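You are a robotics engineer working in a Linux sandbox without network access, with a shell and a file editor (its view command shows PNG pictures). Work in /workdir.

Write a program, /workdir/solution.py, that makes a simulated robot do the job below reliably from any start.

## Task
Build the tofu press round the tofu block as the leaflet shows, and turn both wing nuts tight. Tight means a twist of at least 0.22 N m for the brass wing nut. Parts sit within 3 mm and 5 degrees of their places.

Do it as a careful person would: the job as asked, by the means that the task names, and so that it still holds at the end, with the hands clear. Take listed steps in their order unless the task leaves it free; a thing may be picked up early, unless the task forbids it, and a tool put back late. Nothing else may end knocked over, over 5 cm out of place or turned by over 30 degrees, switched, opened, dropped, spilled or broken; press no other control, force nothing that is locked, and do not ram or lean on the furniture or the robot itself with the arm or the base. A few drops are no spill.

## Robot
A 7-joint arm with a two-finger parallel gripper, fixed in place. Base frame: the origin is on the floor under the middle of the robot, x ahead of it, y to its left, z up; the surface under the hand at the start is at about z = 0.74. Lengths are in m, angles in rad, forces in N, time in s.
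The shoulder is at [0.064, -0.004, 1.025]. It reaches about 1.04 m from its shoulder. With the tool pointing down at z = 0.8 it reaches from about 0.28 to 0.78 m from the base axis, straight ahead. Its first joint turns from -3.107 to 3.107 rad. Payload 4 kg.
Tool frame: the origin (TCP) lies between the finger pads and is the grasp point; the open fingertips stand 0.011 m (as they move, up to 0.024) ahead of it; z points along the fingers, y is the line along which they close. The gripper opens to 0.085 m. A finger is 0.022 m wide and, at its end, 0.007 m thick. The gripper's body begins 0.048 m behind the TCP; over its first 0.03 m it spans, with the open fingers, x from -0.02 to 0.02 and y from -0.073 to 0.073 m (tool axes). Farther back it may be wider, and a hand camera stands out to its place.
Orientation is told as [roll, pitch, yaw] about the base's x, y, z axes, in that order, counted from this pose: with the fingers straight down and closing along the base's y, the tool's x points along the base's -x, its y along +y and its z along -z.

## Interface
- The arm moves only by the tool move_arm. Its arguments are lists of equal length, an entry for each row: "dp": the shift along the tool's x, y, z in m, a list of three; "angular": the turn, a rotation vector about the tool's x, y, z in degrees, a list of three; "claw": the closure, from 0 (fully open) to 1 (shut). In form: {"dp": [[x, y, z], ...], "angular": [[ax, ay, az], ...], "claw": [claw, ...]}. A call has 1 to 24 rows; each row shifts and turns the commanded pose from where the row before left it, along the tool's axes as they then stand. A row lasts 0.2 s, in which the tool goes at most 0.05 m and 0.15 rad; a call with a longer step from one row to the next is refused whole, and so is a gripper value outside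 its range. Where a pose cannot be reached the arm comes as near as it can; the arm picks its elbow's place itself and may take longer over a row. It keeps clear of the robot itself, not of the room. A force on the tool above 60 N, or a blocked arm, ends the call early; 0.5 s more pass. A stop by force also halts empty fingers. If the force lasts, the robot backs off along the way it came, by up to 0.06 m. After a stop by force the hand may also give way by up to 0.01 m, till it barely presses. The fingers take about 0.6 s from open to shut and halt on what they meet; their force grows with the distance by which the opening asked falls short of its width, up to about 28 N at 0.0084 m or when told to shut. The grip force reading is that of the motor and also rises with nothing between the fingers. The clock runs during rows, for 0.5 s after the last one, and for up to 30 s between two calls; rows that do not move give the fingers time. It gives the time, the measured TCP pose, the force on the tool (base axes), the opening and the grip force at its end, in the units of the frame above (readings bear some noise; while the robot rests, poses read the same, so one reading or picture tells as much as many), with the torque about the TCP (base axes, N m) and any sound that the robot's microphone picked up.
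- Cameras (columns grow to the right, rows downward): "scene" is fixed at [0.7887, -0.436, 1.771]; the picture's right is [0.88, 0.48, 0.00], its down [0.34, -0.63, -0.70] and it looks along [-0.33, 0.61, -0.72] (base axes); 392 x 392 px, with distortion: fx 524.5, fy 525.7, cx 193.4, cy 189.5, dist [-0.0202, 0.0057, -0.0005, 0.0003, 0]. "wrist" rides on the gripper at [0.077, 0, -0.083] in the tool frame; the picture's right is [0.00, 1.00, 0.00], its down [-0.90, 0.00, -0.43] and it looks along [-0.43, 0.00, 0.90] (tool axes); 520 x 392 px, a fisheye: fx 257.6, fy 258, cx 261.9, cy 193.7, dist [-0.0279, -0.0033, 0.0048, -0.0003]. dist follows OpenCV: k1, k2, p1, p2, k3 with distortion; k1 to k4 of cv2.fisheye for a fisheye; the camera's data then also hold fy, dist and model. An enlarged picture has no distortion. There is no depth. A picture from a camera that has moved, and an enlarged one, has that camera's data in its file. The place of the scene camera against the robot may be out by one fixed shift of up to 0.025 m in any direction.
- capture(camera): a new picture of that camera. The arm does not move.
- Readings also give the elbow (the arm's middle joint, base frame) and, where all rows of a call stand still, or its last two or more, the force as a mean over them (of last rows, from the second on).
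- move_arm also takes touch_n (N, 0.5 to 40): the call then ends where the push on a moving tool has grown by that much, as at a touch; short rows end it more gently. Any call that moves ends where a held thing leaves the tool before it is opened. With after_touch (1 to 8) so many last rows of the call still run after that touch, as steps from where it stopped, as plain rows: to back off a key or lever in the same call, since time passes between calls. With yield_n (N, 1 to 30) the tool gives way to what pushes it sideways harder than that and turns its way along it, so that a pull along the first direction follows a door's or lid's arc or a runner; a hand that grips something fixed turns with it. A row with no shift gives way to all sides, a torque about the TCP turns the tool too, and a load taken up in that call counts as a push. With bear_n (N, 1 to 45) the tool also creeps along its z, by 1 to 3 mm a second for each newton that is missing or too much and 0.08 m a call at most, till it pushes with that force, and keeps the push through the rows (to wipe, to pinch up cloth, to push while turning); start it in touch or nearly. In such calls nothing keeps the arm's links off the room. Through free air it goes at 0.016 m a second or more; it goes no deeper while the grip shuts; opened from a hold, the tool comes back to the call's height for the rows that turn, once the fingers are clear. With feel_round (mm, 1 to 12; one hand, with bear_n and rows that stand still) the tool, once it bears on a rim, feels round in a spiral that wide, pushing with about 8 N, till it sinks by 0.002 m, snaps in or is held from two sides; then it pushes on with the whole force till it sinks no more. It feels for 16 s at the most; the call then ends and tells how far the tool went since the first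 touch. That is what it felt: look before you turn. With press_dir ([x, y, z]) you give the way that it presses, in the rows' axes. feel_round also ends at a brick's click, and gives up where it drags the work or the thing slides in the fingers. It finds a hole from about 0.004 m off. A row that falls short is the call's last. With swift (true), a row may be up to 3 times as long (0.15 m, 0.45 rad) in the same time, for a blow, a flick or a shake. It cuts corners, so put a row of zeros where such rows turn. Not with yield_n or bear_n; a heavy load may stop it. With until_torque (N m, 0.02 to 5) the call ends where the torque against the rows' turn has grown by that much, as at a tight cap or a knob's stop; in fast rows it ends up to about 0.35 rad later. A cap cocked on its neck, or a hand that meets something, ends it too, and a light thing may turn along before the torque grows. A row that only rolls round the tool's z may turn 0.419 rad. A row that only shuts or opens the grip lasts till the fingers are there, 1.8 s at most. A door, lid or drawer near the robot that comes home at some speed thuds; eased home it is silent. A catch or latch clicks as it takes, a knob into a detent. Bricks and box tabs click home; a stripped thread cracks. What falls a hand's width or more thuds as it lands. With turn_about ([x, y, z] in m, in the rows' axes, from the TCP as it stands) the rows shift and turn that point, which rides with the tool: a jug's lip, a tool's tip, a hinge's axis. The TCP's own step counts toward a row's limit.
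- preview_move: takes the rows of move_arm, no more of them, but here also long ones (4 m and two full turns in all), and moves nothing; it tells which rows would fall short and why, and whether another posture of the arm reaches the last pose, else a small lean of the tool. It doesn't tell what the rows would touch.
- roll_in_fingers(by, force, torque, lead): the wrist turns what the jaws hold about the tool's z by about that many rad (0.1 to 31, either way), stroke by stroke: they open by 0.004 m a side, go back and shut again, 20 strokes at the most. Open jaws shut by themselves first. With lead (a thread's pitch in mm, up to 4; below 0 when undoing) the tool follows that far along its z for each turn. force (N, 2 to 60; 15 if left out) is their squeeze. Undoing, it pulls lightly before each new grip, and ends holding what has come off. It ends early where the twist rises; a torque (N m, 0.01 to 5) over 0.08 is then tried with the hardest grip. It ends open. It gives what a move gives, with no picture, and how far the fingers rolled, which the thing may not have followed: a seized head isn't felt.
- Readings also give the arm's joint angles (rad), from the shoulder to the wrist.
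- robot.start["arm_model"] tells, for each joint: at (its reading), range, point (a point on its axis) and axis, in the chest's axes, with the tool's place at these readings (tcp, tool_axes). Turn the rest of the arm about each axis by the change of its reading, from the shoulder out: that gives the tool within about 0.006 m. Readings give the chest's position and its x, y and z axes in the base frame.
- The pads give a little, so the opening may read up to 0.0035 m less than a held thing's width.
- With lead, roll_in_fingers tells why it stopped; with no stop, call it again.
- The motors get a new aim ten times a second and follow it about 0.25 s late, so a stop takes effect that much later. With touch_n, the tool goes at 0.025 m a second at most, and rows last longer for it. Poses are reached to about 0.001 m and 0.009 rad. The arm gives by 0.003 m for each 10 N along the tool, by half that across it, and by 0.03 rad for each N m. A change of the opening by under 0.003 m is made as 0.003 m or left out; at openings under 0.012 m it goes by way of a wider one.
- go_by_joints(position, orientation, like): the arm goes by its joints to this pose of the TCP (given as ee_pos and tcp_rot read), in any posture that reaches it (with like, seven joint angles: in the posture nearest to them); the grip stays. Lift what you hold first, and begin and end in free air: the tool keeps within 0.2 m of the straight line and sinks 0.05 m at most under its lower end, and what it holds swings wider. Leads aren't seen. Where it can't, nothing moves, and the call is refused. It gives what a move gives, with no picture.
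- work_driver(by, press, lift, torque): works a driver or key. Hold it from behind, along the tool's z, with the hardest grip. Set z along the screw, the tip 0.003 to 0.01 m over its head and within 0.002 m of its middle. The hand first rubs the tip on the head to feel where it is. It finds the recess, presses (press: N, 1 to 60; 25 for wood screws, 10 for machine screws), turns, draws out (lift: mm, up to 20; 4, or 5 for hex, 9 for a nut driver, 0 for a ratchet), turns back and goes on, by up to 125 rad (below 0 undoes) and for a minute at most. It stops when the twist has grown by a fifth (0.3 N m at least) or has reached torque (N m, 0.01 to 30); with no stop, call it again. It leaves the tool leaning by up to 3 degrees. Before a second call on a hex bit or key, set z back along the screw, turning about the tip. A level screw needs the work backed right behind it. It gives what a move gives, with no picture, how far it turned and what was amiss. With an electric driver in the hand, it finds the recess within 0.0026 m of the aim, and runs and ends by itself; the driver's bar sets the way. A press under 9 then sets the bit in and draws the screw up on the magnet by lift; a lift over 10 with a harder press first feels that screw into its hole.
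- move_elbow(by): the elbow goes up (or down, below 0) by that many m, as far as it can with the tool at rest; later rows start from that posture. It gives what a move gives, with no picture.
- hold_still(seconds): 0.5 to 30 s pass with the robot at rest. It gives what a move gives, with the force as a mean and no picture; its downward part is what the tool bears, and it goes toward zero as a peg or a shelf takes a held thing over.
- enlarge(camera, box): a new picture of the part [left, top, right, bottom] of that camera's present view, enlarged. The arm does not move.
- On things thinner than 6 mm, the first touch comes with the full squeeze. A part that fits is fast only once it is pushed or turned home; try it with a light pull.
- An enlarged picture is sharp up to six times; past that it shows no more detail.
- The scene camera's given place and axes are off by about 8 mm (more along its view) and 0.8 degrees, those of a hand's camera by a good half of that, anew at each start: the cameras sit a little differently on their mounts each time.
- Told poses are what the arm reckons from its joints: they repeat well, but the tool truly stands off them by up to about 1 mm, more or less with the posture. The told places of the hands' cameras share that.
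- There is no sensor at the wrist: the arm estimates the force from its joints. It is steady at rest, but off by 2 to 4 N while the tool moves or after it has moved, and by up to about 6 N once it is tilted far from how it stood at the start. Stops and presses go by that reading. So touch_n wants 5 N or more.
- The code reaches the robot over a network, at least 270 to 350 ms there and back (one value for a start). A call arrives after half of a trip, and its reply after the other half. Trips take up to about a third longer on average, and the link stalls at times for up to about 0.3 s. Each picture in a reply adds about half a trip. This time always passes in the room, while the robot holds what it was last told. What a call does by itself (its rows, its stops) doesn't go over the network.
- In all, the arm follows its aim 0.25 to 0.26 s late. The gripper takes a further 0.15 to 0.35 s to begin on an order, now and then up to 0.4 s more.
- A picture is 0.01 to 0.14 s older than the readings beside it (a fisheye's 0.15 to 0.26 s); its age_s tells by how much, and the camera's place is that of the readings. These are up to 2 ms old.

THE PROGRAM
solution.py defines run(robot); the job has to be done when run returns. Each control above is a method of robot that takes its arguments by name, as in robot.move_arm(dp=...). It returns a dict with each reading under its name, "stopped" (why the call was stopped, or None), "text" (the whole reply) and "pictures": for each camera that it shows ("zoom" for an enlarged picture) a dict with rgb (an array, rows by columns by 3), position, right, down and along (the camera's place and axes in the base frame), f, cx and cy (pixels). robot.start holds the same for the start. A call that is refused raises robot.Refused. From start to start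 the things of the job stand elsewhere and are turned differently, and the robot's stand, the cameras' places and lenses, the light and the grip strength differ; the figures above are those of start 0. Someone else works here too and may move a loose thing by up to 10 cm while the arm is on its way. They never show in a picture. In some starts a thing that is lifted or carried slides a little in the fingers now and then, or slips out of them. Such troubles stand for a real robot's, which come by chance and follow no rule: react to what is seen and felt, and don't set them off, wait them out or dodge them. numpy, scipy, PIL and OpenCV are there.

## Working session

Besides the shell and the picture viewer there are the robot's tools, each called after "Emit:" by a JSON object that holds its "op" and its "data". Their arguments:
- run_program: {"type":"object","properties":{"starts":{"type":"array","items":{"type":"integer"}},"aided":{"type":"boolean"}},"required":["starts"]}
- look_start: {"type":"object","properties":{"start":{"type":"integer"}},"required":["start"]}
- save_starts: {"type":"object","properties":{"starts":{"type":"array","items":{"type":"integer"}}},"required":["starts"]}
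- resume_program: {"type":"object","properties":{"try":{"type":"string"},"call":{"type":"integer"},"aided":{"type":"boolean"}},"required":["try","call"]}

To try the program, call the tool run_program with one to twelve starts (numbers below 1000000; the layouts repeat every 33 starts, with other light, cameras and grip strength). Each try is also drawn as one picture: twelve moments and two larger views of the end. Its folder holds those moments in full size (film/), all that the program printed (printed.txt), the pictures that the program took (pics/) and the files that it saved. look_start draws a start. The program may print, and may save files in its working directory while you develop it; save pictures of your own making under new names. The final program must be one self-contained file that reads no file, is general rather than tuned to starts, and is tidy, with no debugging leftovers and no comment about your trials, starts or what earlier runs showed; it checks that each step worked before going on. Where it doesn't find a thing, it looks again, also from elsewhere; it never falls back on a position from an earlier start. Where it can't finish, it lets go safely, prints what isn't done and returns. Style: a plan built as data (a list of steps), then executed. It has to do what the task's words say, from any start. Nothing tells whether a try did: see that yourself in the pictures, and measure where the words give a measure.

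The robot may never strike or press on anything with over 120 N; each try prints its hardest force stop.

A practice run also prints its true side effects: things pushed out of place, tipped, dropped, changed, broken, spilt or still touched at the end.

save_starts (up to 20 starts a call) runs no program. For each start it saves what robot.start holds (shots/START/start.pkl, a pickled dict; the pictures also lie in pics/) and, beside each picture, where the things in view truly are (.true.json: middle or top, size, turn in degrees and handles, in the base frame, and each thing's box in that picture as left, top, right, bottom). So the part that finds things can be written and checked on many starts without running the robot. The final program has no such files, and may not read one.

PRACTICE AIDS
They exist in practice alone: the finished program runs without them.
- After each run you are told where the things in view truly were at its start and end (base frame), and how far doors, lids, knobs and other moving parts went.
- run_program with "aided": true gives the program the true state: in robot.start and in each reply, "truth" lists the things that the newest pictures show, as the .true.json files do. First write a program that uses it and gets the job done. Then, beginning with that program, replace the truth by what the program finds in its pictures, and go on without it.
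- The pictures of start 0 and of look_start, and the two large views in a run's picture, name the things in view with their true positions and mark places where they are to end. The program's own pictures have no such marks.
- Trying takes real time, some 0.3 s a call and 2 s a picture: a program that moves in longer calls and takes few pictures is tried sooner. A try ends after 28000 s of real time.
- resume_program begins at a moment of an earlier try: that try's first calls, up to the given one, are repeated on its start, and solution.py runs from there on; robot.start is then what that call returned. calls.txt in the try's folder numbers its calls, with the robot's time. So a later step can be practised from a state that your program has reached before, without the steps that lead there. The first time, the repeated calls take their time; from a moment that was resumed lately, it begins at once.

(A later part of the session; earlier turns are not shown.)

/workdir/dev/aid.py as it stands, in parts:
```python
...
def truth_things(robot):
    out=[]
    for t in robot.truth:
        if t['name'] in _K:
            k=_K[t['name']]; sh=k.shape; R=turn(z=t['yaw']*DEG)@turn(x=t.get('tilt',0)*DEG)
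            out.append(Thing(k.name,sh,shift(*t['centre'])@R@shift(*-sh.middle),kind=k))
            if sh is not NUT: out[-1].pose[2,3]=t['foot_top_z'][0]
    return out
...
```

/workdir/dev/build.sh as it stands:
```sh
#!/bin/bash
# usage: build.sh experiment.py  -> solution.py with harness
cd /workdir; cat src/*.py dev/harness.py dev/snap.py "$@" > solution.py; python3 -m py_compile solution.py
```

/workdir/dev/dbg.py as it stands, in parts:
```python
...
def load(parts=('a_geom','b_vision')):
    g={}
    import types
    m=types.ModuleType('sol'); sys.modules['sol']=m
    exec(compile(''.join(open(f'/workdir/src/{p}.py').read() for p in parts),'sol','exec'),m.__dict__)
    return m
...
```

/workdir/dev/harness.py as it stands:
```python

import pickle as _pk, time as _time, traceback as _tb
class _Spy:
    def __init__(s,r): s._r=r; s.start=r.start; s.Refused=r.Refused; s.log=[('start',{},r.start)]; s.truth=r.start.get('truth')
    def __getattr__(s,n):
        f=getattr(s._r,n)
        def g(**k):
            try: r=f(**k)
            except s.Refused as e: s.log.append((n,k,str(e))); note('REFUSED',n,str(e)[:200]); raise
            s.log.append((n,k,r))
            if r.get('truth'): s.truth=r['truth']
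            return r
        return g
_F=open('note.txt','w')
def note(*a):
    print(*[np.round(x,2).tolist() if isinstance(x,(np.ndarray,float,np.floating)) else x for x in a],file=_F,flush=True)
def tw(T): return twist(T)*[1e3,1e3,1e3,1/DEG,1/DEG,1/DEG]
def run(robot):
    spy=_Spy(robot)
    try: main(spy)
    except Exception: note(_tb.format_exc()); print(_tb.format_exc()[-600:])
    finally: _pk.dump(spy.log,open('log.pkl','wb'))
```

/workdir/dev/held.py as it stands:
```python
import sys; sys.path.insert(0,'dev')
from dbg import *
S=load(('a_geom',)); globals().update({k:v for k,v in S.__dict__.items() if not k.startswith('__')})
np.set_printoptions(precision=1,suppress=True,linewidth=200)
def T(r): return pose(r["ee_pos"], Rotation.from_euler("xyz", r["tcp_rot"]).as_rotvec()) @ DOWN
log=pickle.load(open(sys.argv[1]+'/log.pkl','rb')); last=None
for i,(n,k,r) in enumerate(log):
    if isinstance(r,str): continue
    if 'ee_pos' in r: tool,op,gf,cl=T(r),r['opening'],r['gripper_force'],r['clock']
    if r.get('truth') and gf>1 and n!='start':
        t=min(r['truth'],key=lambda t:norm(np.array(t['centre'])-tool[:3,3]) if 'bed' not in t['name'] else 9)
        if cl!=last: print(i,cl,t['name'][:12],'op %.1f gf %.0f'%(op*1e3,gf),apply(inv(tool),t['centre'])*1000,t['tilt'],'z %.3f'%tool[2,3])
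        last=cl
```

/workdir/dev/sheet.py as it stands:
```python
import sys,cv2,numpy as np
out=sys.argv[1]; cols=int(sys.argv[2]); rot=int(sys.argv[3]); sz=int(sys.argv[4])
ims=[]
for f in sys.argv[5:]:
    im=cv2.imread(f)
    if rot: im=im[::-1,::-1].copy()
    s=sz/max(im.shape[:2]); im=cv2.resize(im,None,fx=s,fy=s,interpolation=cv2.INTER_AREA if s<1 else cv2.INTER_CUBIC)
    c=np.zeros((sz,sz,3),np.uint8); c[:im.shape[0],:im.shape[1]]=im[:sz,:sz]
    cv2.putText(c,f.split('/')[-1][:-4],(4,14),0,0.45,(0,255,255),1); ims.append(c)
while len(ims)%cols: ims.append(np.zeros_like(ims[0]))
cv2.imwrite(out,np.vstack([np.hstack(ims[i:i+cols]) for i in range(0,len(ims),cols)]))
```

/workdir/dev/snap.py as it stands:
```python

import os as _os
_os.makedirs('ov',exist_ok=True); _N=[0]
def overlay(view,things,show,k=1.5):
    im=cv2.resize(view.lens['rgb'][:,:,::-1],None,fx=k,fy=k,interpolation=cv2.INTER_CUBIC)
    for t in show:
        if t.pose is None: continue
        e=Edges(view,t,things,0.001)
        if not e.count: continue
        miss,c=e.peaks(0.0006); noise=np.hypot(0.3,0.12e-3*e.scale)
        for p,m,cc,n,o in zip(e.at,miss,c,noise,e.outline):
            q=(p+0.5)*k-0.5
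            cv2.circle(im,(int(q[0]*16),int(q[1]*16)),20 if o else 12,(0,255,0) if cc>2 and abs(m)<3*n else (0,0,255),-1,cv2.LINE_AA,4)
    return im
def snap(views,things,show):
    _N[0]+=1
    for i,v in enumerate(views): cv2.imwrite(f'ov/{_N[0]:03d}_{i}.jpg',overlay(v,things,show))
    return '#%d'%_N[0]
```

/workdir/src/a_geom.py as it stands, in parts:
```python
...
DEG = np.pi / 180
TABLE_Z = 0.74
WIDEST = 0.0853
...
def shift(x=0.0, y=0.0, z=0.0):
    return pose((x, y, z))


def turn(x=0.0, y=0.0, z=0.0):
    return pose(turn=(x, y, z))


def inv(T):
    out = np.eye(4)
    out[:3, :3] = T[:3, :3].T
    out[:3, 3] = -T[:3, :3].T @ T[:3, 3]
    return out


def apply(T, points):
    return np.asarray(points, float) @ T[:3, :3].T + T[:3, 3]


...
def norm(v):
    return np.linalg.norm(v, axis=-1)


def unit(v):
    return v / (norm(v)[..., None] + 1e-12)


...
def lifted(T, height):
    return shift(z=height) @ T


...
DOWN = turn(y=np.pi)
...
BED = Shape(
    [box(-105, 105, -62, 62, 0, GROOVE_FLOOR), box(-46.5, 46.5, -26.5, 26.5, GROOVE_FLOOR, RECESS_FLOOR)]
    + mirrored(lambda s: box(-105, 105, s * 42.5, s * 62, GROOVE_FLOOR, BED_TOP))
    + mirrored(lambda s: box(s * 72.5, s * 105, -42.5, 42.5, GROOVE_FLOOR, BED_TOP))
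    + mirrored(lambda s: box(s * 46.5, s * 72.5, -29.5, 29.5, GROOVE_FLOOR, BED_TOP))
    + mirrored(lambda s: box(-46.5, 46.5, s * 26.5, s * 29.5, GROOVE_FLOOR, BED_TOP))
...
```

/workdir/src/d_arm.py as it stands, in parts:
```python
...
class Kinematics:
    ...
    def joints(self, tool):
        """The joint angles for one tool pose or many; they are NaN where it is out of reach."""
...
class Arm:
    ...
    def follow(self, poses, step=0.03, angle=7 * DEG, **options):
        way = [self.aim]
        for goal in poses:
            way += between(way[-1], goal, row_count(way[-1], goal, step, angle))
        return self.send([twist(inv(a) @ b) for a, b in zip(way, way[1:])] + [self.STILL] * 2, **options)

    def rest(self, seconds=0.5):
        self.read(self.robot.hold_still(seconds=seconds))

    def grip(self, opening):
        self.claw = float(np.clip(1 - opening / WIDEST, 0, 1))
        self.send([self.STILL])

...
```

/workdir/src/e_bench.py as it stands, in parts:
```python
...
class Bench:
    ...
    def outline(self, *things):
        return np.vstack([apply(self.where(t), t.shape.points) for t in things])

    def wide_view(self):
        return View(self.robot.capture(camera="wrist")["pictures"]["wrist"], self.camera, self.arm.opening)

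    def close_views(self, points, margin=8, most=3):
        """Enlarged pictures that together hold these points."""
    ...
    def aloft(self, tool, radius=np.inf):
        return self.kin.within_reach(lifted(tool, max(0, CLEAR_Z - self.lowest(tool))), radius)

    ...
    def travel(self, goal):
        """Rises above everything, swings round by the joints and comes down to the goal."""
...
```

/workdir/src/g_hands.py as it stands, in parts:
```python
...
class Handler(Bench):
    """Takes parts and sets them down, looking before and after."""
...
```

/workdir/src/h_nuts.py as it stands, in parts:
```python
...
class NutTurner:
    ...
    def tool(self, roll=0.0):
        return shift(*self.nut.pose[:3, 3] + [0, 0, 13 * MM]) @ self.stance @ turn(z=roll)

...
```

View /workdir/start0/pics/000_scene.png

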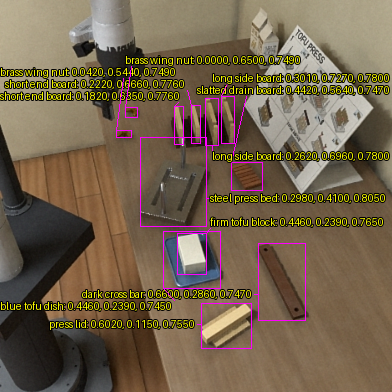

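Emit:
{"op": "resume_program", "data": {"try": "025_start0", "call": 206, "aided": true}}

```text
start 0: the program ran to its end; ended at 342 s after 10 calls; force stops 0; side effects: none; picture: runs/026_start0/film.png
truly, at the start (base frame, m): steel press bed middle [0.298, 0.41, 0.805], turned 103.0 degrees; slatted drain board middle [0.442, 0.564, 0.747], turned 142.0 degrees; firm tofu block middle [0.446, 0.239, 0.765], turned -48.0 degrees; long side board middle [0.262, 0.696, 0.78], turned -53.0 degrees; long side board middle [0.301, 0.727, 0.78], turned -53.0 degrees; short end board middle [0.182, 0.635, 0.776], turned -53.0 degrees; short end board middle [0.222, 0.666, 0.776], turned -53.0 degrees; press lid middle [0.602, 0.115, 0.755], turned -116.0 degrees; dark cross bar middle [0.66, 0.286, 0.747], turned -44.0 degrees; brass wing nut middle [0.042, 0.544, 0.749], turned 25.0 degrees; brass wing nut middle [0.0, 0.65, 0.749], turned -8.0 degrees; blue tofu dish middle [0.446, 0.239, 0.745], turned -45.0 degrees
truly, at the end (base frame, m): steel press bed middle [0.298, 0.41, 0.805], turned 103.0 degrees; slatted drain board middle [0.298, 0.41, 0.765], turned 103.0 degrees; firm tofu block middle [0.298, 0.411, 0.792], turned 103.0 degrees; long side board middle [0.263, 0.402, 0.788], turned -77.0 degrees; long side board middle [0.491, 0.437, 0.774], turned -119.0 degrees; short end board middle [0.182, 0.636, 0.776], turned -53.0 degrees; short end board middle [0.222, 0.666, 0.776], turned -53.0 degrees; press lid middle [0.602, 0.115, 0.755], turned -116.0 degrees; dark cross bar middle [0.66, 0.286, 0.747], turned -44.0 degrees; brass wing nut middle [0.042, 0.544, 0.749], turned 25.0 degrees; brass wing nut middle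 [0.0, 0.65, 0.749], turned -8.0 degrees; blue tofu dish middle [0.446, 0.239, 0.745], turned -45.0 degrees; leaflet middle [0.516, 0.787, 0.873], turned -43.0 degrees; board rack middle [0.242, 0.681, 0.749], turned -53.0 degrees
```

```bash
cd /workdir && cat runs/026_start0/note.txt; python3 dev/held.py runs/025_start0 | head -90; sed -n 195,226p runs/025_start0/calls.txt
```

```text
clock: 333.1 825.0 [-9.82, 0.5, 51.0] 1 12.2 None
clock: 335.3 836.4 [-9.82, -0.3, 51.4] 1 12.2 None
clock: 337.4 848.6 [-9.66, 0.18, 50.6] 1 12.2 None
clock: 339.5 860.6 [-9.96, 0.47, 50.6] 1 12.2 None
clock: 341.5 872.7 [-11.5, 1.5, 98.7] 0 0.0 stopped in row 4: the held thing left the tool; the commanded pose is now the measured one
53 103.6 slatted drai op 51.7 gf 28 [-8.1 -0.1 19.2] 0 z 0.767
54 106.4 slatted drai op 51.7 gf 28 [-8.4 -0.1 19.9] 0 z 0.848
57 111.5 slatted drai op 51.7 gf 28 [-7.   0.4 19.2] 0 z 0.923
58 113.3 slatted drai op 51.7 gf 28 [-7.3  0.  19.5] 0 z 0.924
59 115.4 slatted drai op 51.7 gf 28 [-7.7  0.2 19.4] 0 z 0.831
64 119.9 slatted drai op 51.7 gf 28 [-8.  -0.  19.6] 1 z 0.794
67 122.5 slatted drai op 51.7 gf 28 [-7.9  0.8 20. ] 1 z 0.795
68 124.3 slatted drai op 51.7 gf 28 [-7.9  0.8 19.7] 1 z 0.786
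84 155.3 firm tofu bl op 47.5 gf 2 [1.2 0.  7.8] 0 z 0.773
85 158.1 firm tofu bl op 47.5 gf 2 [ 0.9 -0.2  8.3] 0 z 0.852
88 164.2 firm tofu bl op 47.5 gf 2 [ 0.7 -0.4  8. ] 0 z 0.923
89 169.2 firm tofu bl op 47.5 gf 2 [0.2 0.1 7.8] 0 z 0.924
90 171.9 firm tofu bl op 47.5 gf 3 [0.6 0.3 7.6] 0 z 0.924
91 173.8 firm tofu bl op 47.5 gf 2 [ 0.6 -0.   7.6] 0 z 0.844
96 178.1 firm tofu bl op 47.5 gf 2 [0.3 0.7 8.6] 0 z 0.809
99 180.6 firm tofu bl op 47.5 gf 2 [-0.1  0.5  8.2] 0 z 0.809
100 182.2 firm tofu bl op 47.5 gf 2 [0.4 0.1 7.9] 0 z 0.802
103 185.0 firm tofu bl op 47.5 gf 2 [0.6 0.5 7.9] 0 z 0.810
104 186.4 firm tofu bl op 47.5 gf 2 [0.7 0.9 8.4] 3 z 0.808
107 189.0 firm tofu bl op 47.5 gf 2 [-0.4  0.5  8.3] 1 z 0.809
110 191.6 firm tofu bl op 47.5 gf 3 [-0.2  0.   8.5] 1 z 0.809
111 193.2 firm tofu bl op 47.5 gf 2 [ 0.2 -0.2  8.1] 1 z 0.802
126 215.7 long side bo op 12.2 gf 28 [-1.7  0.1 29.9] 1 z 0.810
127 218.5 long side bo op 12.2 gf 27 [-1.2  0.3 30.1] 1 z 0.889
130 224.1 long side bo op 12.2 gf 28 [-0.8  0.3 29.6] 0 z 0.957
131 226.2 long side bo op 12.2 gf 28 [-0.4  0.3 29.7] 0 z 0.861
134 229.1 long side bo op 12.2 gf 28 [-0.8  0.3 29.9] 2 z 0.822
135 231.3 long side bo op 12.2 gf 28 [-0.5 -0.  29.6] 1 z 0.805
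147 249.5 long side bo op 12.2 gf 28 [-8.7 -0.1 49.5] 1 z 0.824
148 252.3 long side bo op 12.2 gf 28 [-8.4 -0.3 49.3] 1 z 0.904
151 256.3 long side bo op 12.2 gf 28 [-9.2  0.3 49.7] 1 z 0.979
152 258.4 long side bo op 12.2 gf 28 [-9.  -0.1 49.1] 1 z 0.886
157 262.6 long side bo op 12.2 gf 28 [-9.  -0.  49.2] 1 z 0.851
160 265.2 long side bo op 12.2 gf 28 [-8.9  0.4 49.2] 1 z 0.850
163 267.8 long side bo op 12.2 gf 28 [-8.6  0.3 49.3] 1 z 0.849
166 270.4 long side bo op 12.2 gf 28 [-8.6 -0.5 49.4] 1 z 0.850
169 272.9 long side bo op 12.2 gf 28 [-8.9  0.2 49.1] 0 z 0.851
170 275.0 long side bo op 12.2 gf 28 [-8.8 -0.  49.4] 0 z 0.838
186 297.6 long side bo op 12.2 gf 28 [ 4.5  0.5 36.5] 0 z 0.813
187 300.4 long side bo op 12.2 gf 28 [ 5.   0.6 36.1] 0 z 0.892
190 305.7 long side bo op 12.2 gf 28 [ 5.7  0.6 36.1] 3 z 0.963
191 307.7 long side bo op 12.2 gf 28 [ 4.4  0.7 39.8] 4 z 0.868
194 310.5 long side bo op 12.2 gf 28 [ 4.4  0.7 39.5] 1 z 0.830
195 312.8 long side bo op 12.2 gf 28 [ 4.1  0.6 39.6] 1 z 0.810
207 330.8 long side bo op 12.2 gf 28 [-9.7 -0.6 51.2] 1 z 0.825
208 333.1 long side bo op 0.0 gf 22 [ -1.6  -1.7 126.7] 0 z 0.901
220 354.0 long side bo op 12.2 gf 28 [-9.4  0.2 50.4] 0 z 0.824
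221 356.8 long side bo op 0.0 gf 23 [-26.2  -8.4 128.7] 9 z 0.905
195 314.4 s move_arm
196 316.8 s move_arm
197 317.1 s enlarge
198 317.6 s enlarge
199 319.0 s move_arm
200 321.8 s move_arm
201 323.4 s move_arm
202 323.7 s enlarge
203 324.2 s enlarge
204 325.9 s move_arm
205 329.4 s move_arm
206 330.8 s move_arm
207 333.1 s move_arm
208 334.9 s move_arm
209 337.1 s move_arm
210 339.6 s move_arm
211 339.9 s capture
212 341.8 s move_arm
213 345.0 s move_arm
214 346.7 s move_arm
215 347.0 s enlarge
216 347.5 s enlarge
217 349.2 s move_arm
218 352.4 s move_arm
219 354.0 s move_arm
220 356.8 s move_arm
221 358.7 s move_arm
222 360.9 s move_arm
223 363.3 s move_arm
224 363.6 s capture
225 368.8 s move_arm
226 370.3 s move_arm
```

```bash
cd /workdir && cat > dev/x7.py <<'E'

def main(robot):
    now=robot.start; robot.start=_pk.load(open('/workdir/shots/0/start.pkl','rb')); b=Handler(robot); arm=b.arm; arm.claw=1-.030/WIDEST; arm.rest(); arm.aim=arm.tool
    def st():
        r=robot.enlarge(camera='wrist',box=[130,100,390,360]); t=min(r['truth'],key=lambda t:norm(np.array(t['centre'])-arm.tool[:3,3]))
        note(arm.text.split('\n')[0],arm.tool[2,3]*1000,apply(inv(arm.tool),t['centre'])*1000,t['tilt'],arm.opening*1000,arm.stopped)
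    arm.follow([lifted(arm.aim,-.022)],step=.01); arm.grip(0)
    st()
    for k in range(4):
        arm.follow([lifted(arm.aim,.03)],step=.012); st()
        if arm.stopped: break
    for k in range(4):
        if arm.stopped: break
        arm.follow([shift(y=.05*(-1)**k)@arm.aim],step=.02); st()
E
dev/build.sh dev/aid.py dev/x7.py
```

```text
(no output)
```

Emit:
{"op": "resume_program", "data": {"try": "025_start0", "call": 205, "aided": true}}

```text
start 0: the program ran to its end; ended at 340 s after 8 calls; force stops 0; side effects: none; picture: runs/027_start0/film.png
truly, at the start (base frame, m): steel press bed middle [0.298, 0.41, 0.805], turned 103.0 degrees; slatted drain board middle [0.442, 0.564, 0.747], turned 142.0 degrees; firm tofu block middle [0.446, 0.239, 0.765], turned -48.0 degrees; long side board middle [0.262, 0.696, 0.78], turned -53.0 degrees; long side board middle [0.301, 0.727, 0.78], turned -53.0 degrees; short end board middle [0.182, 0.635, 0.776], turned -53.0 degrees; short end board middle [0.222, 0.666, 0.776], turned -53.0 degrees; press lid middle [0.602, 0.115, 0.755], turned -116.0 degrees; dark cross bar middle [0.66, 0.286, 0.747], turned -44.0 degrees; brass wing nut middle [0.042, 0.544, 0.749], turned 25.0 degrees; brass wing nut middle [0.0, 0.65, 0.749], turned -8.0 degrees; blue tofu dish middle [0.446, 0.239, 0.745], turned -45.0 degrees
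truly, at the end (base frame, m): steel press bed middle [0.298, 0.41, 0.805], turned 103.0 degrees; slatted drain board middle [0.298, 0.41, 0.765], turned 103.0 degrees; firm tofu block middle [0.298, 0.411, 0.792], turned 103.0 degrees; long side board middle [0.263, 0.402, 0.788], turned -77.0 degrees; long side board middle [0.496, 0.447, 0.774], turned -123.0 degrees; short end board middle [0.182, 0.636, 0.776], turned -53.0 degrees; short end board middle [0.222, 0.666, 0.776], turned -53.0 degrees; press lid middle [0.602, 0.115, 0.755], turned -116.0 degrees; dark cross bar middle [0.66, 0.286, 0.747], turned -44.0 degrees; brass wing nut middle [0.042, 0.544, 0.749], turned 25.0 degrees; brass wing nut middle [0.0, 0.65, 0.749], turned -8.0 degrees; blue tofu dish middle [0.446, 0.239, 0.745], turned -45.0 degrees; leaflet middle [0.516, 0.787, 0.873], turned -43.0 degrees; board rack middle [0.242, 0.681, 0.749], turned -53.0 degrees
```

```bash
cd /workdir && cat runs/027_start0/note.txt
```

```text
clock: 335.0 803.2 [-9.6, 0.53, 29.2] 0 12.2 None
clock: 337.3 833.0 [-9.82, 0.55, 29.0] 0 12.2 None
clock: 339.3 862.5 [-0.32, 1.05, 88.5] 0 0.0 stopped in row 5: the held thing left the tool; the commanded pose is now the measured one
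```

```bash
cd /workdir && ls runs/025_start0/pics | head -20; cat dev/dbg.py; python3 dev/sheet.py out/s.png 3 0 520 $(ls runs/025_start0/pics/*wrist*.png | head -9)
```

```text
000_scene.json
000_scene.png
000_wrist.json
000_wrist.png
001_wrist.json
001_wrist.png
008_wrist.json
008_wrist.png
012_wrist.json
012_wrist.png
016_wrist.json
016_wrist.png
019_wrist.json
019_wrist.png
023_wrist.json
023_wrist.png
028_wrist.json
028_wrist.png
032_wrist.json
032_wrist.png
import sys,pickle,glob,json,numpy as np,cv2
def load(parts=('a_geom','b_vision')):
    g={}
    import types
    m=types.ModuleType('sol'); sys.modules['sol']=m
    exec(compile(''.join(open(f'/workdir/src/{p}.py').read() for p in parts),'sol','exec'),m.__dict__)
    return m
def overlay(S,view,things,show=None,k=2,hand=False):
    im=cv2.resize(view.lens['rgb'][:,:,::-1],None,fx=k,fy=k,interpolation=cv2.INTER_CUBIC)
    for t in (show or things):
        if t.pose is None: continue
        e=S.Edges(view,t,things,0.001)
        if not e.count: continue
        miss,c=e.peaks(0.0006); noise=np.hypot(0.3,0.12e-3*e.scale)
        for p,m,cc,n in zip(e.at,miss,c,noise):
            q=(p+0.5)*k-0.5
            cv2.circle(im,(int(q[0]*16),int(q[1]*16)),16,(0,255,0) if cc>2 and abs(m)<3*n else (0,0,255),-1,cv2.LINE_AA,4)
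    if hand:
        for pr in view.hand:
            for a,b,*_ in pr.edges:
                P=view.pixels(S.apply(view.tool,np.linspace(a,b,12)))*k
                cv2.polylines(im,[np.clip(P,-5000,5000).astype(np.int32)],False,(255,255,0),1)
    return im
def sheet(ims,cols,path,sz=None):
    if sz: ims=[cv2.resize(i,None,fx=sz/max(i.shape[:2]),fy=sz/max(i.shape[:2]),interpolation=cv2.INTER_AREA) for i in ims]
    h=max(i.shape[0] for i in ims); w=max(i.shape[1] for i in ims)
    ims=[np.pad(i,((0,h-i.shape[0]),(0,w-i.shape[1]),(0,0))) for i in ims]
    while len(ims)%cols: ims.append(np.zeros_like(ims[0]))
    cv2.imwrite(path,np.vstack([np.hstack(ims[i:i+cols]) for i in range(0,len(ims),cols)]))
```

View /workdir/out/s.png

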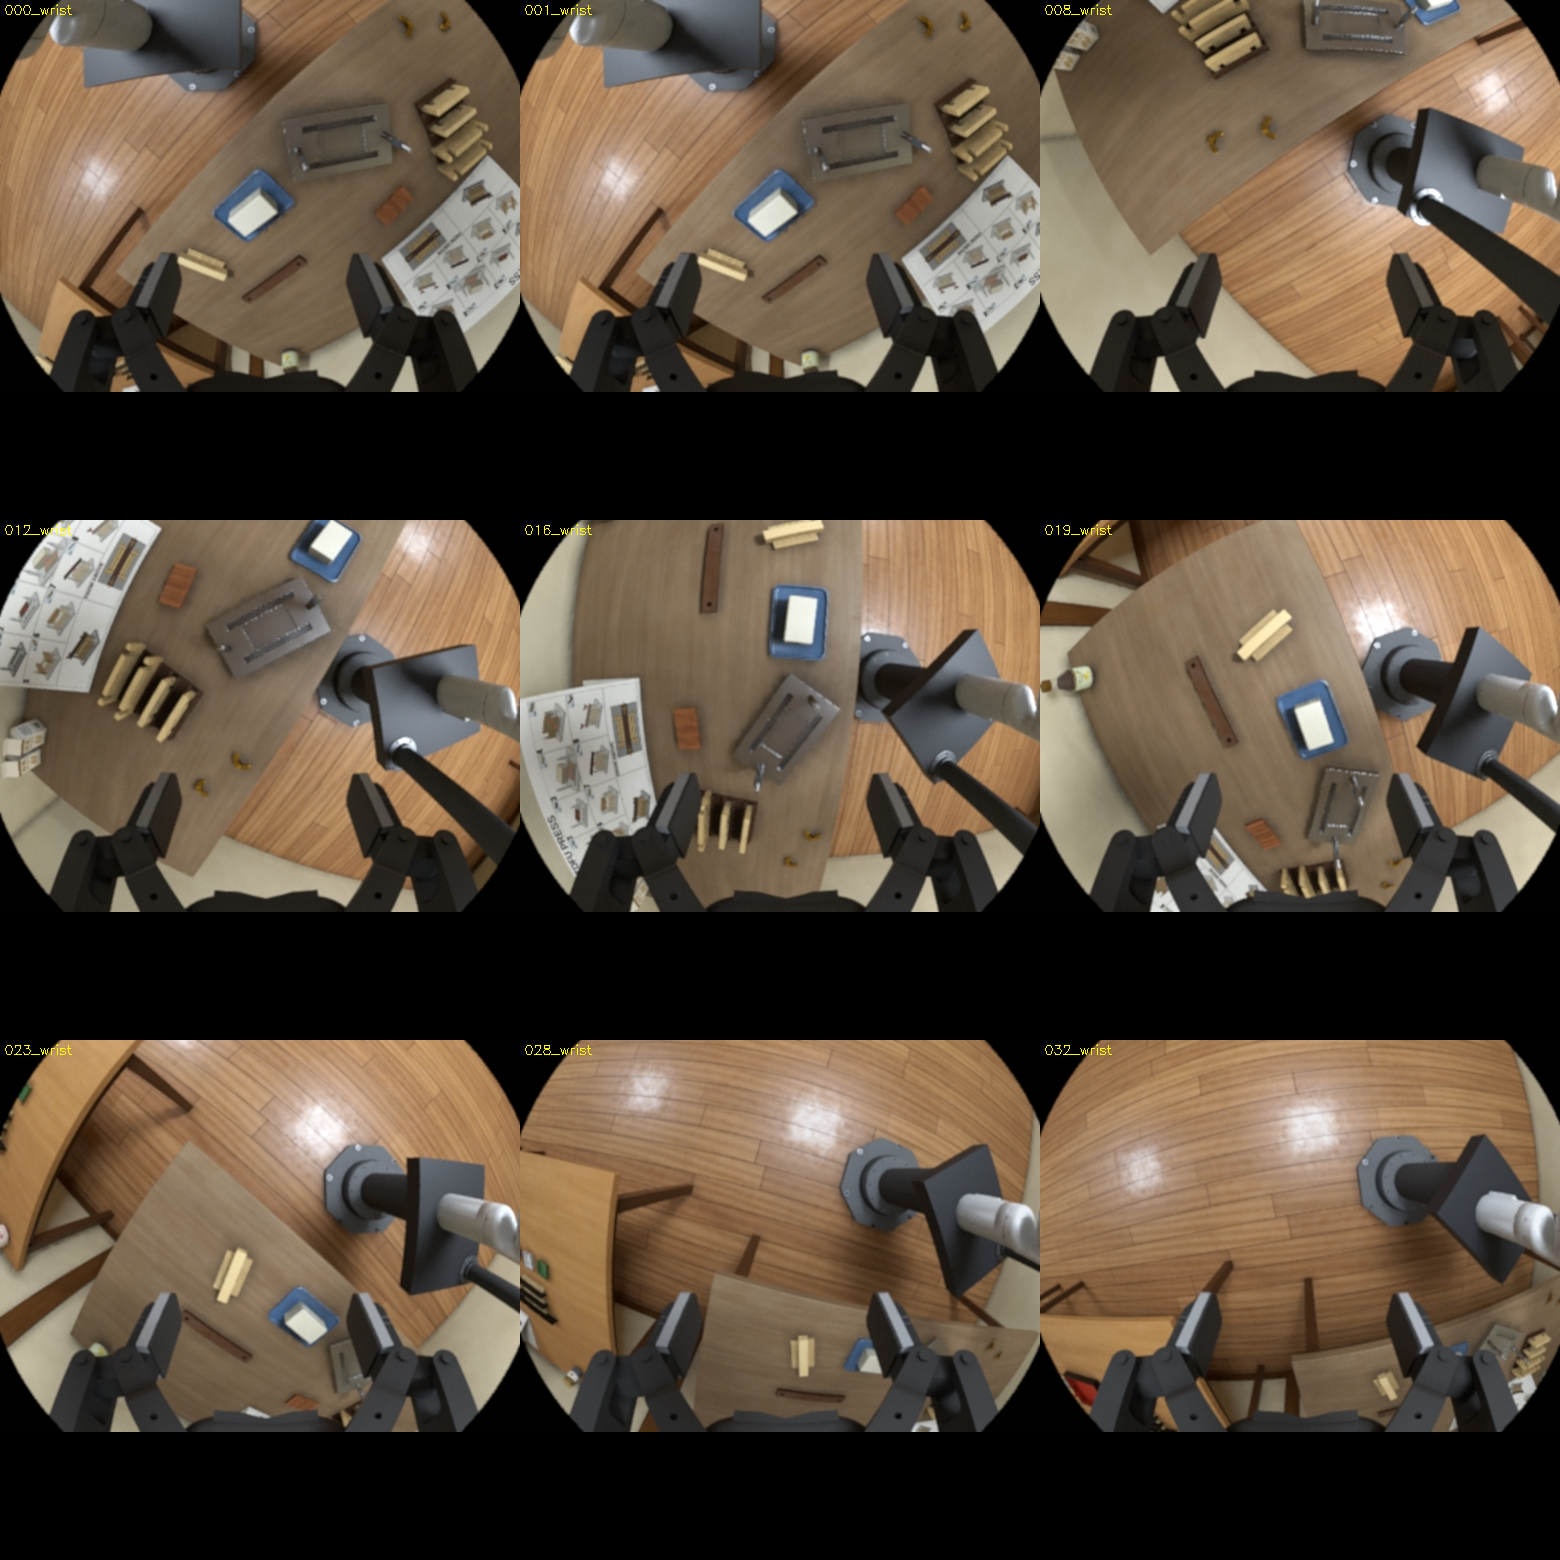

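```bash
cd /workdir && cat > dev/t10.py <<'E'
import pickle,json,glob,numpy as np
for s in range(33):
    st=pickle.load(open(f'shots/{s}/start.pkl','rb'))
    T={}
    for f in glob.glob(f'shots/{s}/pics/*.true.json'):
        d=json.load(open(f)); d=d['things'] if isinstance(d,dict) else d
        for t in d: T[(t['name'],tuple(t['centre']))]=t
    p=st['ee_pos']; a0=np.degrees(np.arctan2(p[1],p[0]))
    job=[t for t in T.values() if any(k in t['name'] for k in ('board','press','tofu','bar','nut'))]
    az=[np.degrees(np.arctan2(t['centre'][1],t['centre'][0]))-a0 for t in job]
    lf=[t for t in T.values() if 'leaflet' in t['name']]
    u=np.array(p[:2])/np.hypot(*p[:2]); v=np.array([-u[1],u[0]])
    A=np.array([t['centre'][:2] for t in job])
    print(s,np.round(p,2),np.round(st['tcp_rot'],2),'az0 %.0f rel %.0f %.0f'%(a0,min(az),max(az)),'u %.2f %.2f v %.2f %.2f'%((A@u).min(),(A@u).max(),(A@v).min(),(A@v).max()),[(np.round([np.array(t['centre'][:2])@u,np.array(t['centre'][:2])@v],2).tolist(),round(t['yaw']-a0)) for t in lf])
print(lf); print(set(k[0] for k in T))
E
python3 dev/t10.py
```

```text
0 [0.27 0.26 1.14] [ 0. -0.  0.] az0 43 rel -33 47 u 0.40 0.72 v -0.33 0.47 []
1 [0.45 0.08 1.12] [0. 0. 0.] az0 10 rel -1 75 u 0.12 0.75 v -0.02 0.59 []
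2 [0.47 0.09 1.05] [0. 0. 0.] az0 11 rel -51 44 u 0.29 0.67 v -0.36 0.37 [([0.79, -0.1], -102)]
3 [0.43 0.15 1.08] [0. 0. 0.] az0 20 rel -34 25 u 0.34 0.70 v -0.27 0.23 [([0.82, 0.04], -110)]
4 [0.38 0.26 1.13] [-0.  0.  0.] az0 35 rel -52 20 u 0.19 0.69 v -0.45 0.25 []
5 [0.43 0.16 1.11] [0. 0. 0.] az0 20 rel -7 60 u 0.25 0.80 v -0.09 0.52 []
6 [0.38 0.   1.14] [ 0. -0.  0.] az0 1 rel -41 45 u 0.32 0.66 v -0.42 0.34 []
7 [0.35 0.14 1.15] [0. 0. 0.] az0 22 rel -42 29 u 0.39 0.83 v -0.47 0.34 []
8 [0.44 0.23 1.14] [ 0. -0.  0.] az0 28 rel -10 53 u 0.32 0.74 v -0.12 0.52 []
9 [0.44 0.24 1.13] [0. 0. 0.] az0 29 rel -71 23 u 0.18 0.78 v -0.54 0.20 []
10 [ 0.41 -0.21  1.1 ] [0. 0. 0.] az0 -27 rel -15 81 u 0.07 0.64 v -0.12 0.50 []
11 [0.04 0.37 1.1 ] [-0.    0.    0.01] az0 84 rel -76 0 u 0.16 0.67 v -0.75 0.00 []
12 [0.2  0.32 1.16] [0. 0. 0.] az0 58 rel -93 -2 u -0.02 0.60 v -0.69 -0.03 []
13 [0.36 0.11 1.16] [0. 0. 0.] az0 17 rel -38 35 u 0.35 0.77 v -0.42 0.38 []
14 [0.36 0.29 1.08] [0. 0. 0.] az0 38 rel -77 11 u 0.09 0.76 v -0.61 0.09 []
15 [0.43 0.16 1.11] [0. 0. 0.] az0 21 rel -15 57 u 0.28 0.77 v -0.19 0.52 []
16 [ 0.42 -0.22  1.15] [0. 0. 0.] az0 -28 rel 1 69 u 0.25 0.78 v 0.00 0.66 []
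17 [0.42 0.19 1.07] [0. 0. 0.] az0 25 rel -59 21 u 0.28 0.72 v -0.47 0.16 []
18 [0.32 0.33 1.09] [-0.  0. -0.] az0 46 rel -78 -2 u 0.09 0.70 v -0.59 -0.03 []
19 [0.26 0.38 1.09] [0. 0. 0.] az0 55 rel -32 24 u 0.41 0.75 v -0.33 0.31 []
20 [0.47 0.26 1.05] [ 0. -0.  0.] az0 29 rel -47 23 u 0.39 0.72 v -0.53 0.26 []
21 [0.08 0.45 1.05] [ 0. -0.  0.] az0 80 rel -66 2 u 0.27 0.74 v -0.58 0.02 []
22 [-0.    0.38  1.13] [0. 0. 0.] az0 91 rel -76 -11 u 0.17 0.59 v -0.79 -0.08 []
23 [ 0.45 -0.09  1.1 ] [0. 0. 0.] az0 -12 rel -4 56 u 0.30 0.70 v -0.05 0.53 []
24 [0.19 0.32 1.16] [ 0. -0.  0.] az0 59 rel -83 -7 u 0.06 0.75 v -0.68 -0.08 []
25 [ 0.38 -0.    1.14] [0. 0. 0.] az0 -1 rel -18 52 u 0.28 0.65 v -0.17 0.47 []
26 [0.19 0.4  1.08] [ 0.  0. -0.] az0 64 rel -78 2 u 0.08 0.68 v -0.62 0.02 []
27 [0.46 0.03 1.11] [0. 0. 0.] az0 4 rel -38 44 u 0.43 0.75 v -0.42 0.49 []
28 [0.42 0.18 1.05] [ 0. -0.  0.] az0 22 rel -39 25 u 0.35 0.70 v -0.48 0.28 []
29 [ 0.43 -0.16  1.14] [0. 0. 0.] az0 -20 rel -25 59 u 0.21 0.66 v -0.22 0.60 []
30 [0.45 0.3  1.08] [ 0. -0.  0.] az0 33 rel -72 3 u 0.20 0.60 v -0.62 0.02 []
31 [ 0.38 -0.02  1.15] [0. 0. 0.] az0 -3 rel -9 49 u 0.34 0.66 v -0.09 0.47 []
32 [0.39 0.19 1.14] [0. 0. 0.] az0 26 rel -14 61 u 0.35 0.80 v -0.16 0.62 []
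[]
{'brass wing nut', 'slatted drain board', 'steel press bed', 'dark cross bar', 'long side board', 'short end board', 'press lid', 'blue tofu dish', 'firm tofu block'}
```

```bash
cd /workdir && cat > dev/x8.py <<'E'

def viewpoints(self, spot, distance, count):
    tools = np.array([turn(z=yaw) @ turn(x=aside) @ turn(y=ahead) @ DOWN for yaw, aside, ahead in itertools.product(
        np.arange(12) * 30 * DEG, (0, 18 * DEG, -18 * DEG), (14 * DEG, -4 * DEG))])
    eyes = tools @ self.camera.mount
    sights = unit(eyes[:, :3, :3] @ [0, -0.1, 1])
    tools[:, :3, 3] = spot - distance * sights - eyes[:, :3, 3]
    q = self.kin.joints(tools)
    usable = (abs(q[:, 6]) < 2.7) & (q[:, 3] > 0.5) & (norm(tools[:, :2, 3]) < 0.76)
    tools, q, traits = tools[usable], q[usable], np.c_[sights, 0.3 * eyes[:, :3, 0]][usable]
    chosen = [np.argmin(traits[:, 2])]
    while len(chosen) < count:
        chosen.append(np.argmax(norm(traits[:, None] - traits[chosen]).min(1)))
    note('views',usable.sum(),traits[chosen][:,:3])
    return [self.aloft(tools[k]) for k in sorted(chosen, key=lambda k: q[k, 6])]
def main(robot):
    b=Handler(robot); az0=np.arctan2(*b.arm.tool[1::-1,3]); V=[]
    c=np.array([t['centre'] for t in robot.truth if 'bed' in t['name']] or [[0,0,0]])[0]; seen=list(robot.truth)
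    for az in np.arange(-50,101,25)[::1 if az0<.4 else -1]*DEG:
        g=shift(*b.kin.shoulder[:2],0)@turn(z=az)@shift(.47,0,TABLE_Z+.42)@turn(z=np.pi/2)@turn(y=20*DEG)@DOWN
        b.travel(g); V.append(b.wide_view()); seen+=robot.truth
    robot.truth=seen; bed=[t for t in truth_things(robot) if t.shape is BED][0]
    for g in viewpoints(b,apply(bed.pose,[0,0,.03]),.34,5):
        b.travel(g); b.wide_view(); b.close_views(b.outline(bed),15,1)
E
dev/build.sh dev/aid.py dev/x8.py; sed -n 1,30p runs/025_start0/pics/012_wrist.json | head -c 600; ls runs/025_start0/pics | grep -c true
```

```text
{"position": [0.2448, 0.4364, 1.2572], "right": [-0.2684, -0.9633, -0.0032], "down": [-0.9357, 0.26, 0.2384], "along": [-0.2288, 0.0671, -0.9711], "f": 257.6, "cx": 261.9, "cy": 193.7, "fy": 258.0, "dist": [-0.0279, -0.0033, 0.0048, -0.0003], "model": "fisheye", "age_s": 0.188}0
```

Emit:
{"op": "run_program", "data": {"starts": [38,44,45,49], "aided": true}}

```text
start 38: the program ran to its end; ended at 98 s after 52 calls; force stops 0; side effects: none; picture: runs/028_start38/film.png
truly, at the start (base frame, m): steel press bed middle [0.434, 0.546, 0.805], turned 58.0 degrees; slatted drain board middle [0.523, 0.339, 0.747], turned -114.0 degrees; firm tofu block middle [0.477, 0.199, 0.765], turned -41.0 degrees; long side board middle [0.153, 0.576, 0.78], turned -37.0 degrees; long side board middle [0.183, 0.616, 0.78], turned -37.0 degrees; short end board middle [0.093, 0.496, 0.776], turned -37.0 degrees; short end board middle [0.123, 0.536, 0.776], turned -37.0 degrees; press lid middle [0.7, 0.155, 0.755], turned 35.0 degrees; dark cross bar middle [0.694, 0.438, 0.747], turned -32.0 degrees; brass wing nut middle [0.253, 0.448, 0.749], turned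 138.0 degrees; brass wing nut middle [0.307, 0.613, 0.749], turned -13.0 degrees; blue tofu dish middle [0.477, 0.199, 0.745], turned -38.0 degrees
truly, at the end (base frame, m): steel press bed middle [0.434, 0.546, 0.805], turned 58.0 degrees; slatted drain board middle [0.523, 0.339, 0.747], turned -114.0 degrees; firm tofu block middle [0.477, 0.199, 0.765], turned -41.0 degrees; long side board middle [0.153, 0.576, 0.78], turned -37.0 degrees; long side board middle [0.183, 0.616, 0.78], turned -37.0 degrees; short end board middle [0.093, 0.496, 0.776], turned -37.0 degrees; short end board middle [0.123, 0.536, 0.776], turned -37.0 degrees; press lid middle [0.7, 0.155, 0.755], turned 35.0 degrees; dark cross bar middle [0.694, 0.438, 0.747], turned -32.0 degrees; brass wing nut middle [0.253, 0.448, 0.749], turned 138.0 degrees; brass wing nut middle [0.307, 0.613, 0.749], turned -13.0 degrees; board rack middle [0.138, 0.556, 0.749], turned -37.0 degrees; blue tofu dish middle [0.477, 0.199, 0.745], turned -38.0 degrees; leaflet middle [0.543, 0.786, 0.873], turned -47.0 degrees

start 44: the program ran to its end; ended at 97 s after 53 calls; force stops 0; side effects: none; picture: runs/028_start44/film.png
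truly, at the start (base frame, m): steel press bed middle [0.328, 0.453, 0.805], turned -135.0 degrees; slatted drain board middle [0.613, 0.094, 0.747], turned 56.0 degrees; firm tofu block middle [0.475, 0.286, 0.765], turned -56.0 degrees; long side board middle [0.252, 0.607, 0.78], turned -43.0 degrees; long side board middle [0.286, 0.643, 0.78], turned -43.0 degrees; short end board middle [0.184, 0.533, 0.776], turned -43.0 degrees; short end board middle [0.218, 0.57, 0.776], turned -43.0 degrees; press lid middle [0.795, 0.385, 0.755], turned -142.0 degrees; dark cross bar middle [0.58, 0.371, 0.747], turned 117.0 degrees; brass wing nut middle [0.101, 0.496, 0.749], turned 48.0 degrees; brass wing nut middle [0.055, 0.562, 0.749], turned 94.0 degrees; board rack middle [0.235, 0.588, 0.749], turned -43.0 degrees
truly, at the end (base frame, m): steel press bed middle [0.328, 0.453, 0.805], turned -135.0 degrees; slatted drain board middle [0.613, 0.094, 0.747], turned 56.0 degrees; firm tofu block middle [0.475, 0.286, 0.765], turned -56.0 degrees; long side board middle [0.252, 0.607, 0.78], turned -43.0 degrees; long side board middle [0.286, 0.643, 0.78], turned -43.0 degrees; short end board middle [0.184, 0.533, 0.776], turned -43.0 degrees; short end board middle [0.218, 0.57, 0.776], turned -43.0 degrees; press lid middle [0.795, 0.385, 0.755], turned -142.0 degrees; dark cross bar middle [0.58, 0.371, 0.747], turned 117.0 degrees; brass wing nut middle [0.101, 0.496, 0.749], turned 48.0 degrees; brass wing nut middle [0.055, 0.562, 0.749], turned 94.0 degrees; board rack middle [0.235, 0.588, 0.749], turned -43.0 degrees; blue tofu dish middle [0.475, 0.286, 0.745], turned -53.0 degrees; leaflet middle [0.598, 0.672, 0.873], turned -47.0 degrees

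start 45: the program ran to its end; ended at 95 s after 50 calls; force stops 0; side effects: none; picture: runs/028_start45/film.png
truly, at the start (base frame, m): steel press bed middle [0.562, 0.083, 0.805], turned -32.0 degrees; slatted drain board middle [0.533, -0.181, 0.747], turned -171.0 degrees; firm tofu block middle [0.359, -0.248, 0.765], turned -88.0 degrees; long side board middle [0.499, 0.323, 0.78], turned -97.0 degrees; long side board middle [0.549, 0.317, 0.78], turned -97.0 degrees; short end board middle [0.4, 0.335, 0.776], turned -97.0 degrees; short end board middle [0.449, 0.329, 0.776], turned -97.0 degrees; press lid middle [0.582, -0.341, 0.755], turned 101.0 degrees; dark cross bar middle [0.677, -0.227, 0.747], turned -82.0 degrees; brass wing nut middle [0.31, 0.275, 0.749], turned -174.0 degrees; brass wing nut middle [0.337, 0.493, 0.749], turned -104.0 degrees; board rack middle [0.474, 0.326, 0.749], turned -97.0 degrees
truly, at the end (base frame, m): steel press bed middle [0.562, 0.083, 0.805], turned -32.0 degrees; slatted drain board middle [0.533, -0.181, 0.747], turned -171.0 degrees; firm tofu block middle [0.359, -0.248, 0.765], turned -88.0 degrees; long side board middle [0.499, 0.323, 0.78], turned -97.0 degrees; long side board middle [0.549, 0.317, 0.78], turned -97.0 degrees; short end board middle [0.4, 0.335, 0.776], turned -97.0 degrees; short end board middle [0.449, 0.329, 0.776], turned -97.0 degrees; press lid middle [0.582, -0.341, 0.755], turned 101.0 degrees; dark cross bar middle [0.677, -0.227, 0.747], turned -82.0 degrees; brass wing nut middle [0.31, 0.275, 0.749], turned -174.0 degrees; brass wing nut middle [0.337, 0.493, 0.749], turned -104.0 degrees; board rack middle [0.474, 0.326, 0.749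], turned -97.0 degrees; leaflet middle [0.823, 0.115, 0.873], turned -98.0 degrees

start 49: the program ran to its end; ended at 107 s after 53 calls; force stops 0; side effects: none; picture: runs/028_start49/film.png
truly, at the start (base frame, m): steel press bed middle [0.528, 0.129, 0.805], turned -23.0 degrees; slatted drain board middle [0.492, -0.118, 0.747], turned 75.0 degrees; firm tofu block middle [0.349, -0.181, 0.765], turned -109.0 degrees; long side board middle [0.638, 0.342, 0.78], turned -82.0 degrees; long side board middle [0.688, 0.348, 0.78], turned -82.0 degrees; short end board middle [0.539, 0.328, 0.776], turned -82.0 degrees; short end board middle [0.589, 0.335, 0.776], turned -82.0 degrees; press lid middle [0.607, -0.255, 0.755], turned -45.0 degrees; dark cross bar middle [0.734, -0.283, 0.747], turned -82.0 degrees; brass wing nut middle [0.338, 0.052, 0.749], turned 132.0 degrees; brass wing nut middle [0.533, 0.459, 0.749], turned 95.0 degrees; board rack middle [0.614, 0.338, 0.749], turned -82.0 degrees
truly, at the end (base frame, m): steel press bed middle [0.528, 0.129, 0.805], turned -23.0 degrees; slatted drain board middle [0.492, -0.118, 0.747], turned 75.0 degrees; firm tofu block middle [0.349, -0.181, 0.765], turned -109.0 degrees; long side board middle [0.638, 0.342, 0.78], turned -82.0 degrees; long side board middle [0.688, 0.348, 0.78], turned -82.0 degrees; short end board middle [0.539, 0.328, 0.776], turned -82.0 degrees; short end board middle [0.589, 0.335, 0.776], turned -82.0 degrees; press lid middle [0.607, -0.255, 0.755], turned -45.0 degrees; dark cross bar middle [0.734, -0.283, 0.747], turned -82.0 degrees; brass wing nut middle [0.338, 0.052, 0.749], turned 132.0 degrees; brass wing nut middle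 [0.533, 0.459, 0.749], turned 95.0 degrees; board rack middle [0.614, 0.338, 0.749], turned -82.0 degrees; leaflet middle [0.845, 0.106, 0.873], turned -93.0 degrees
```

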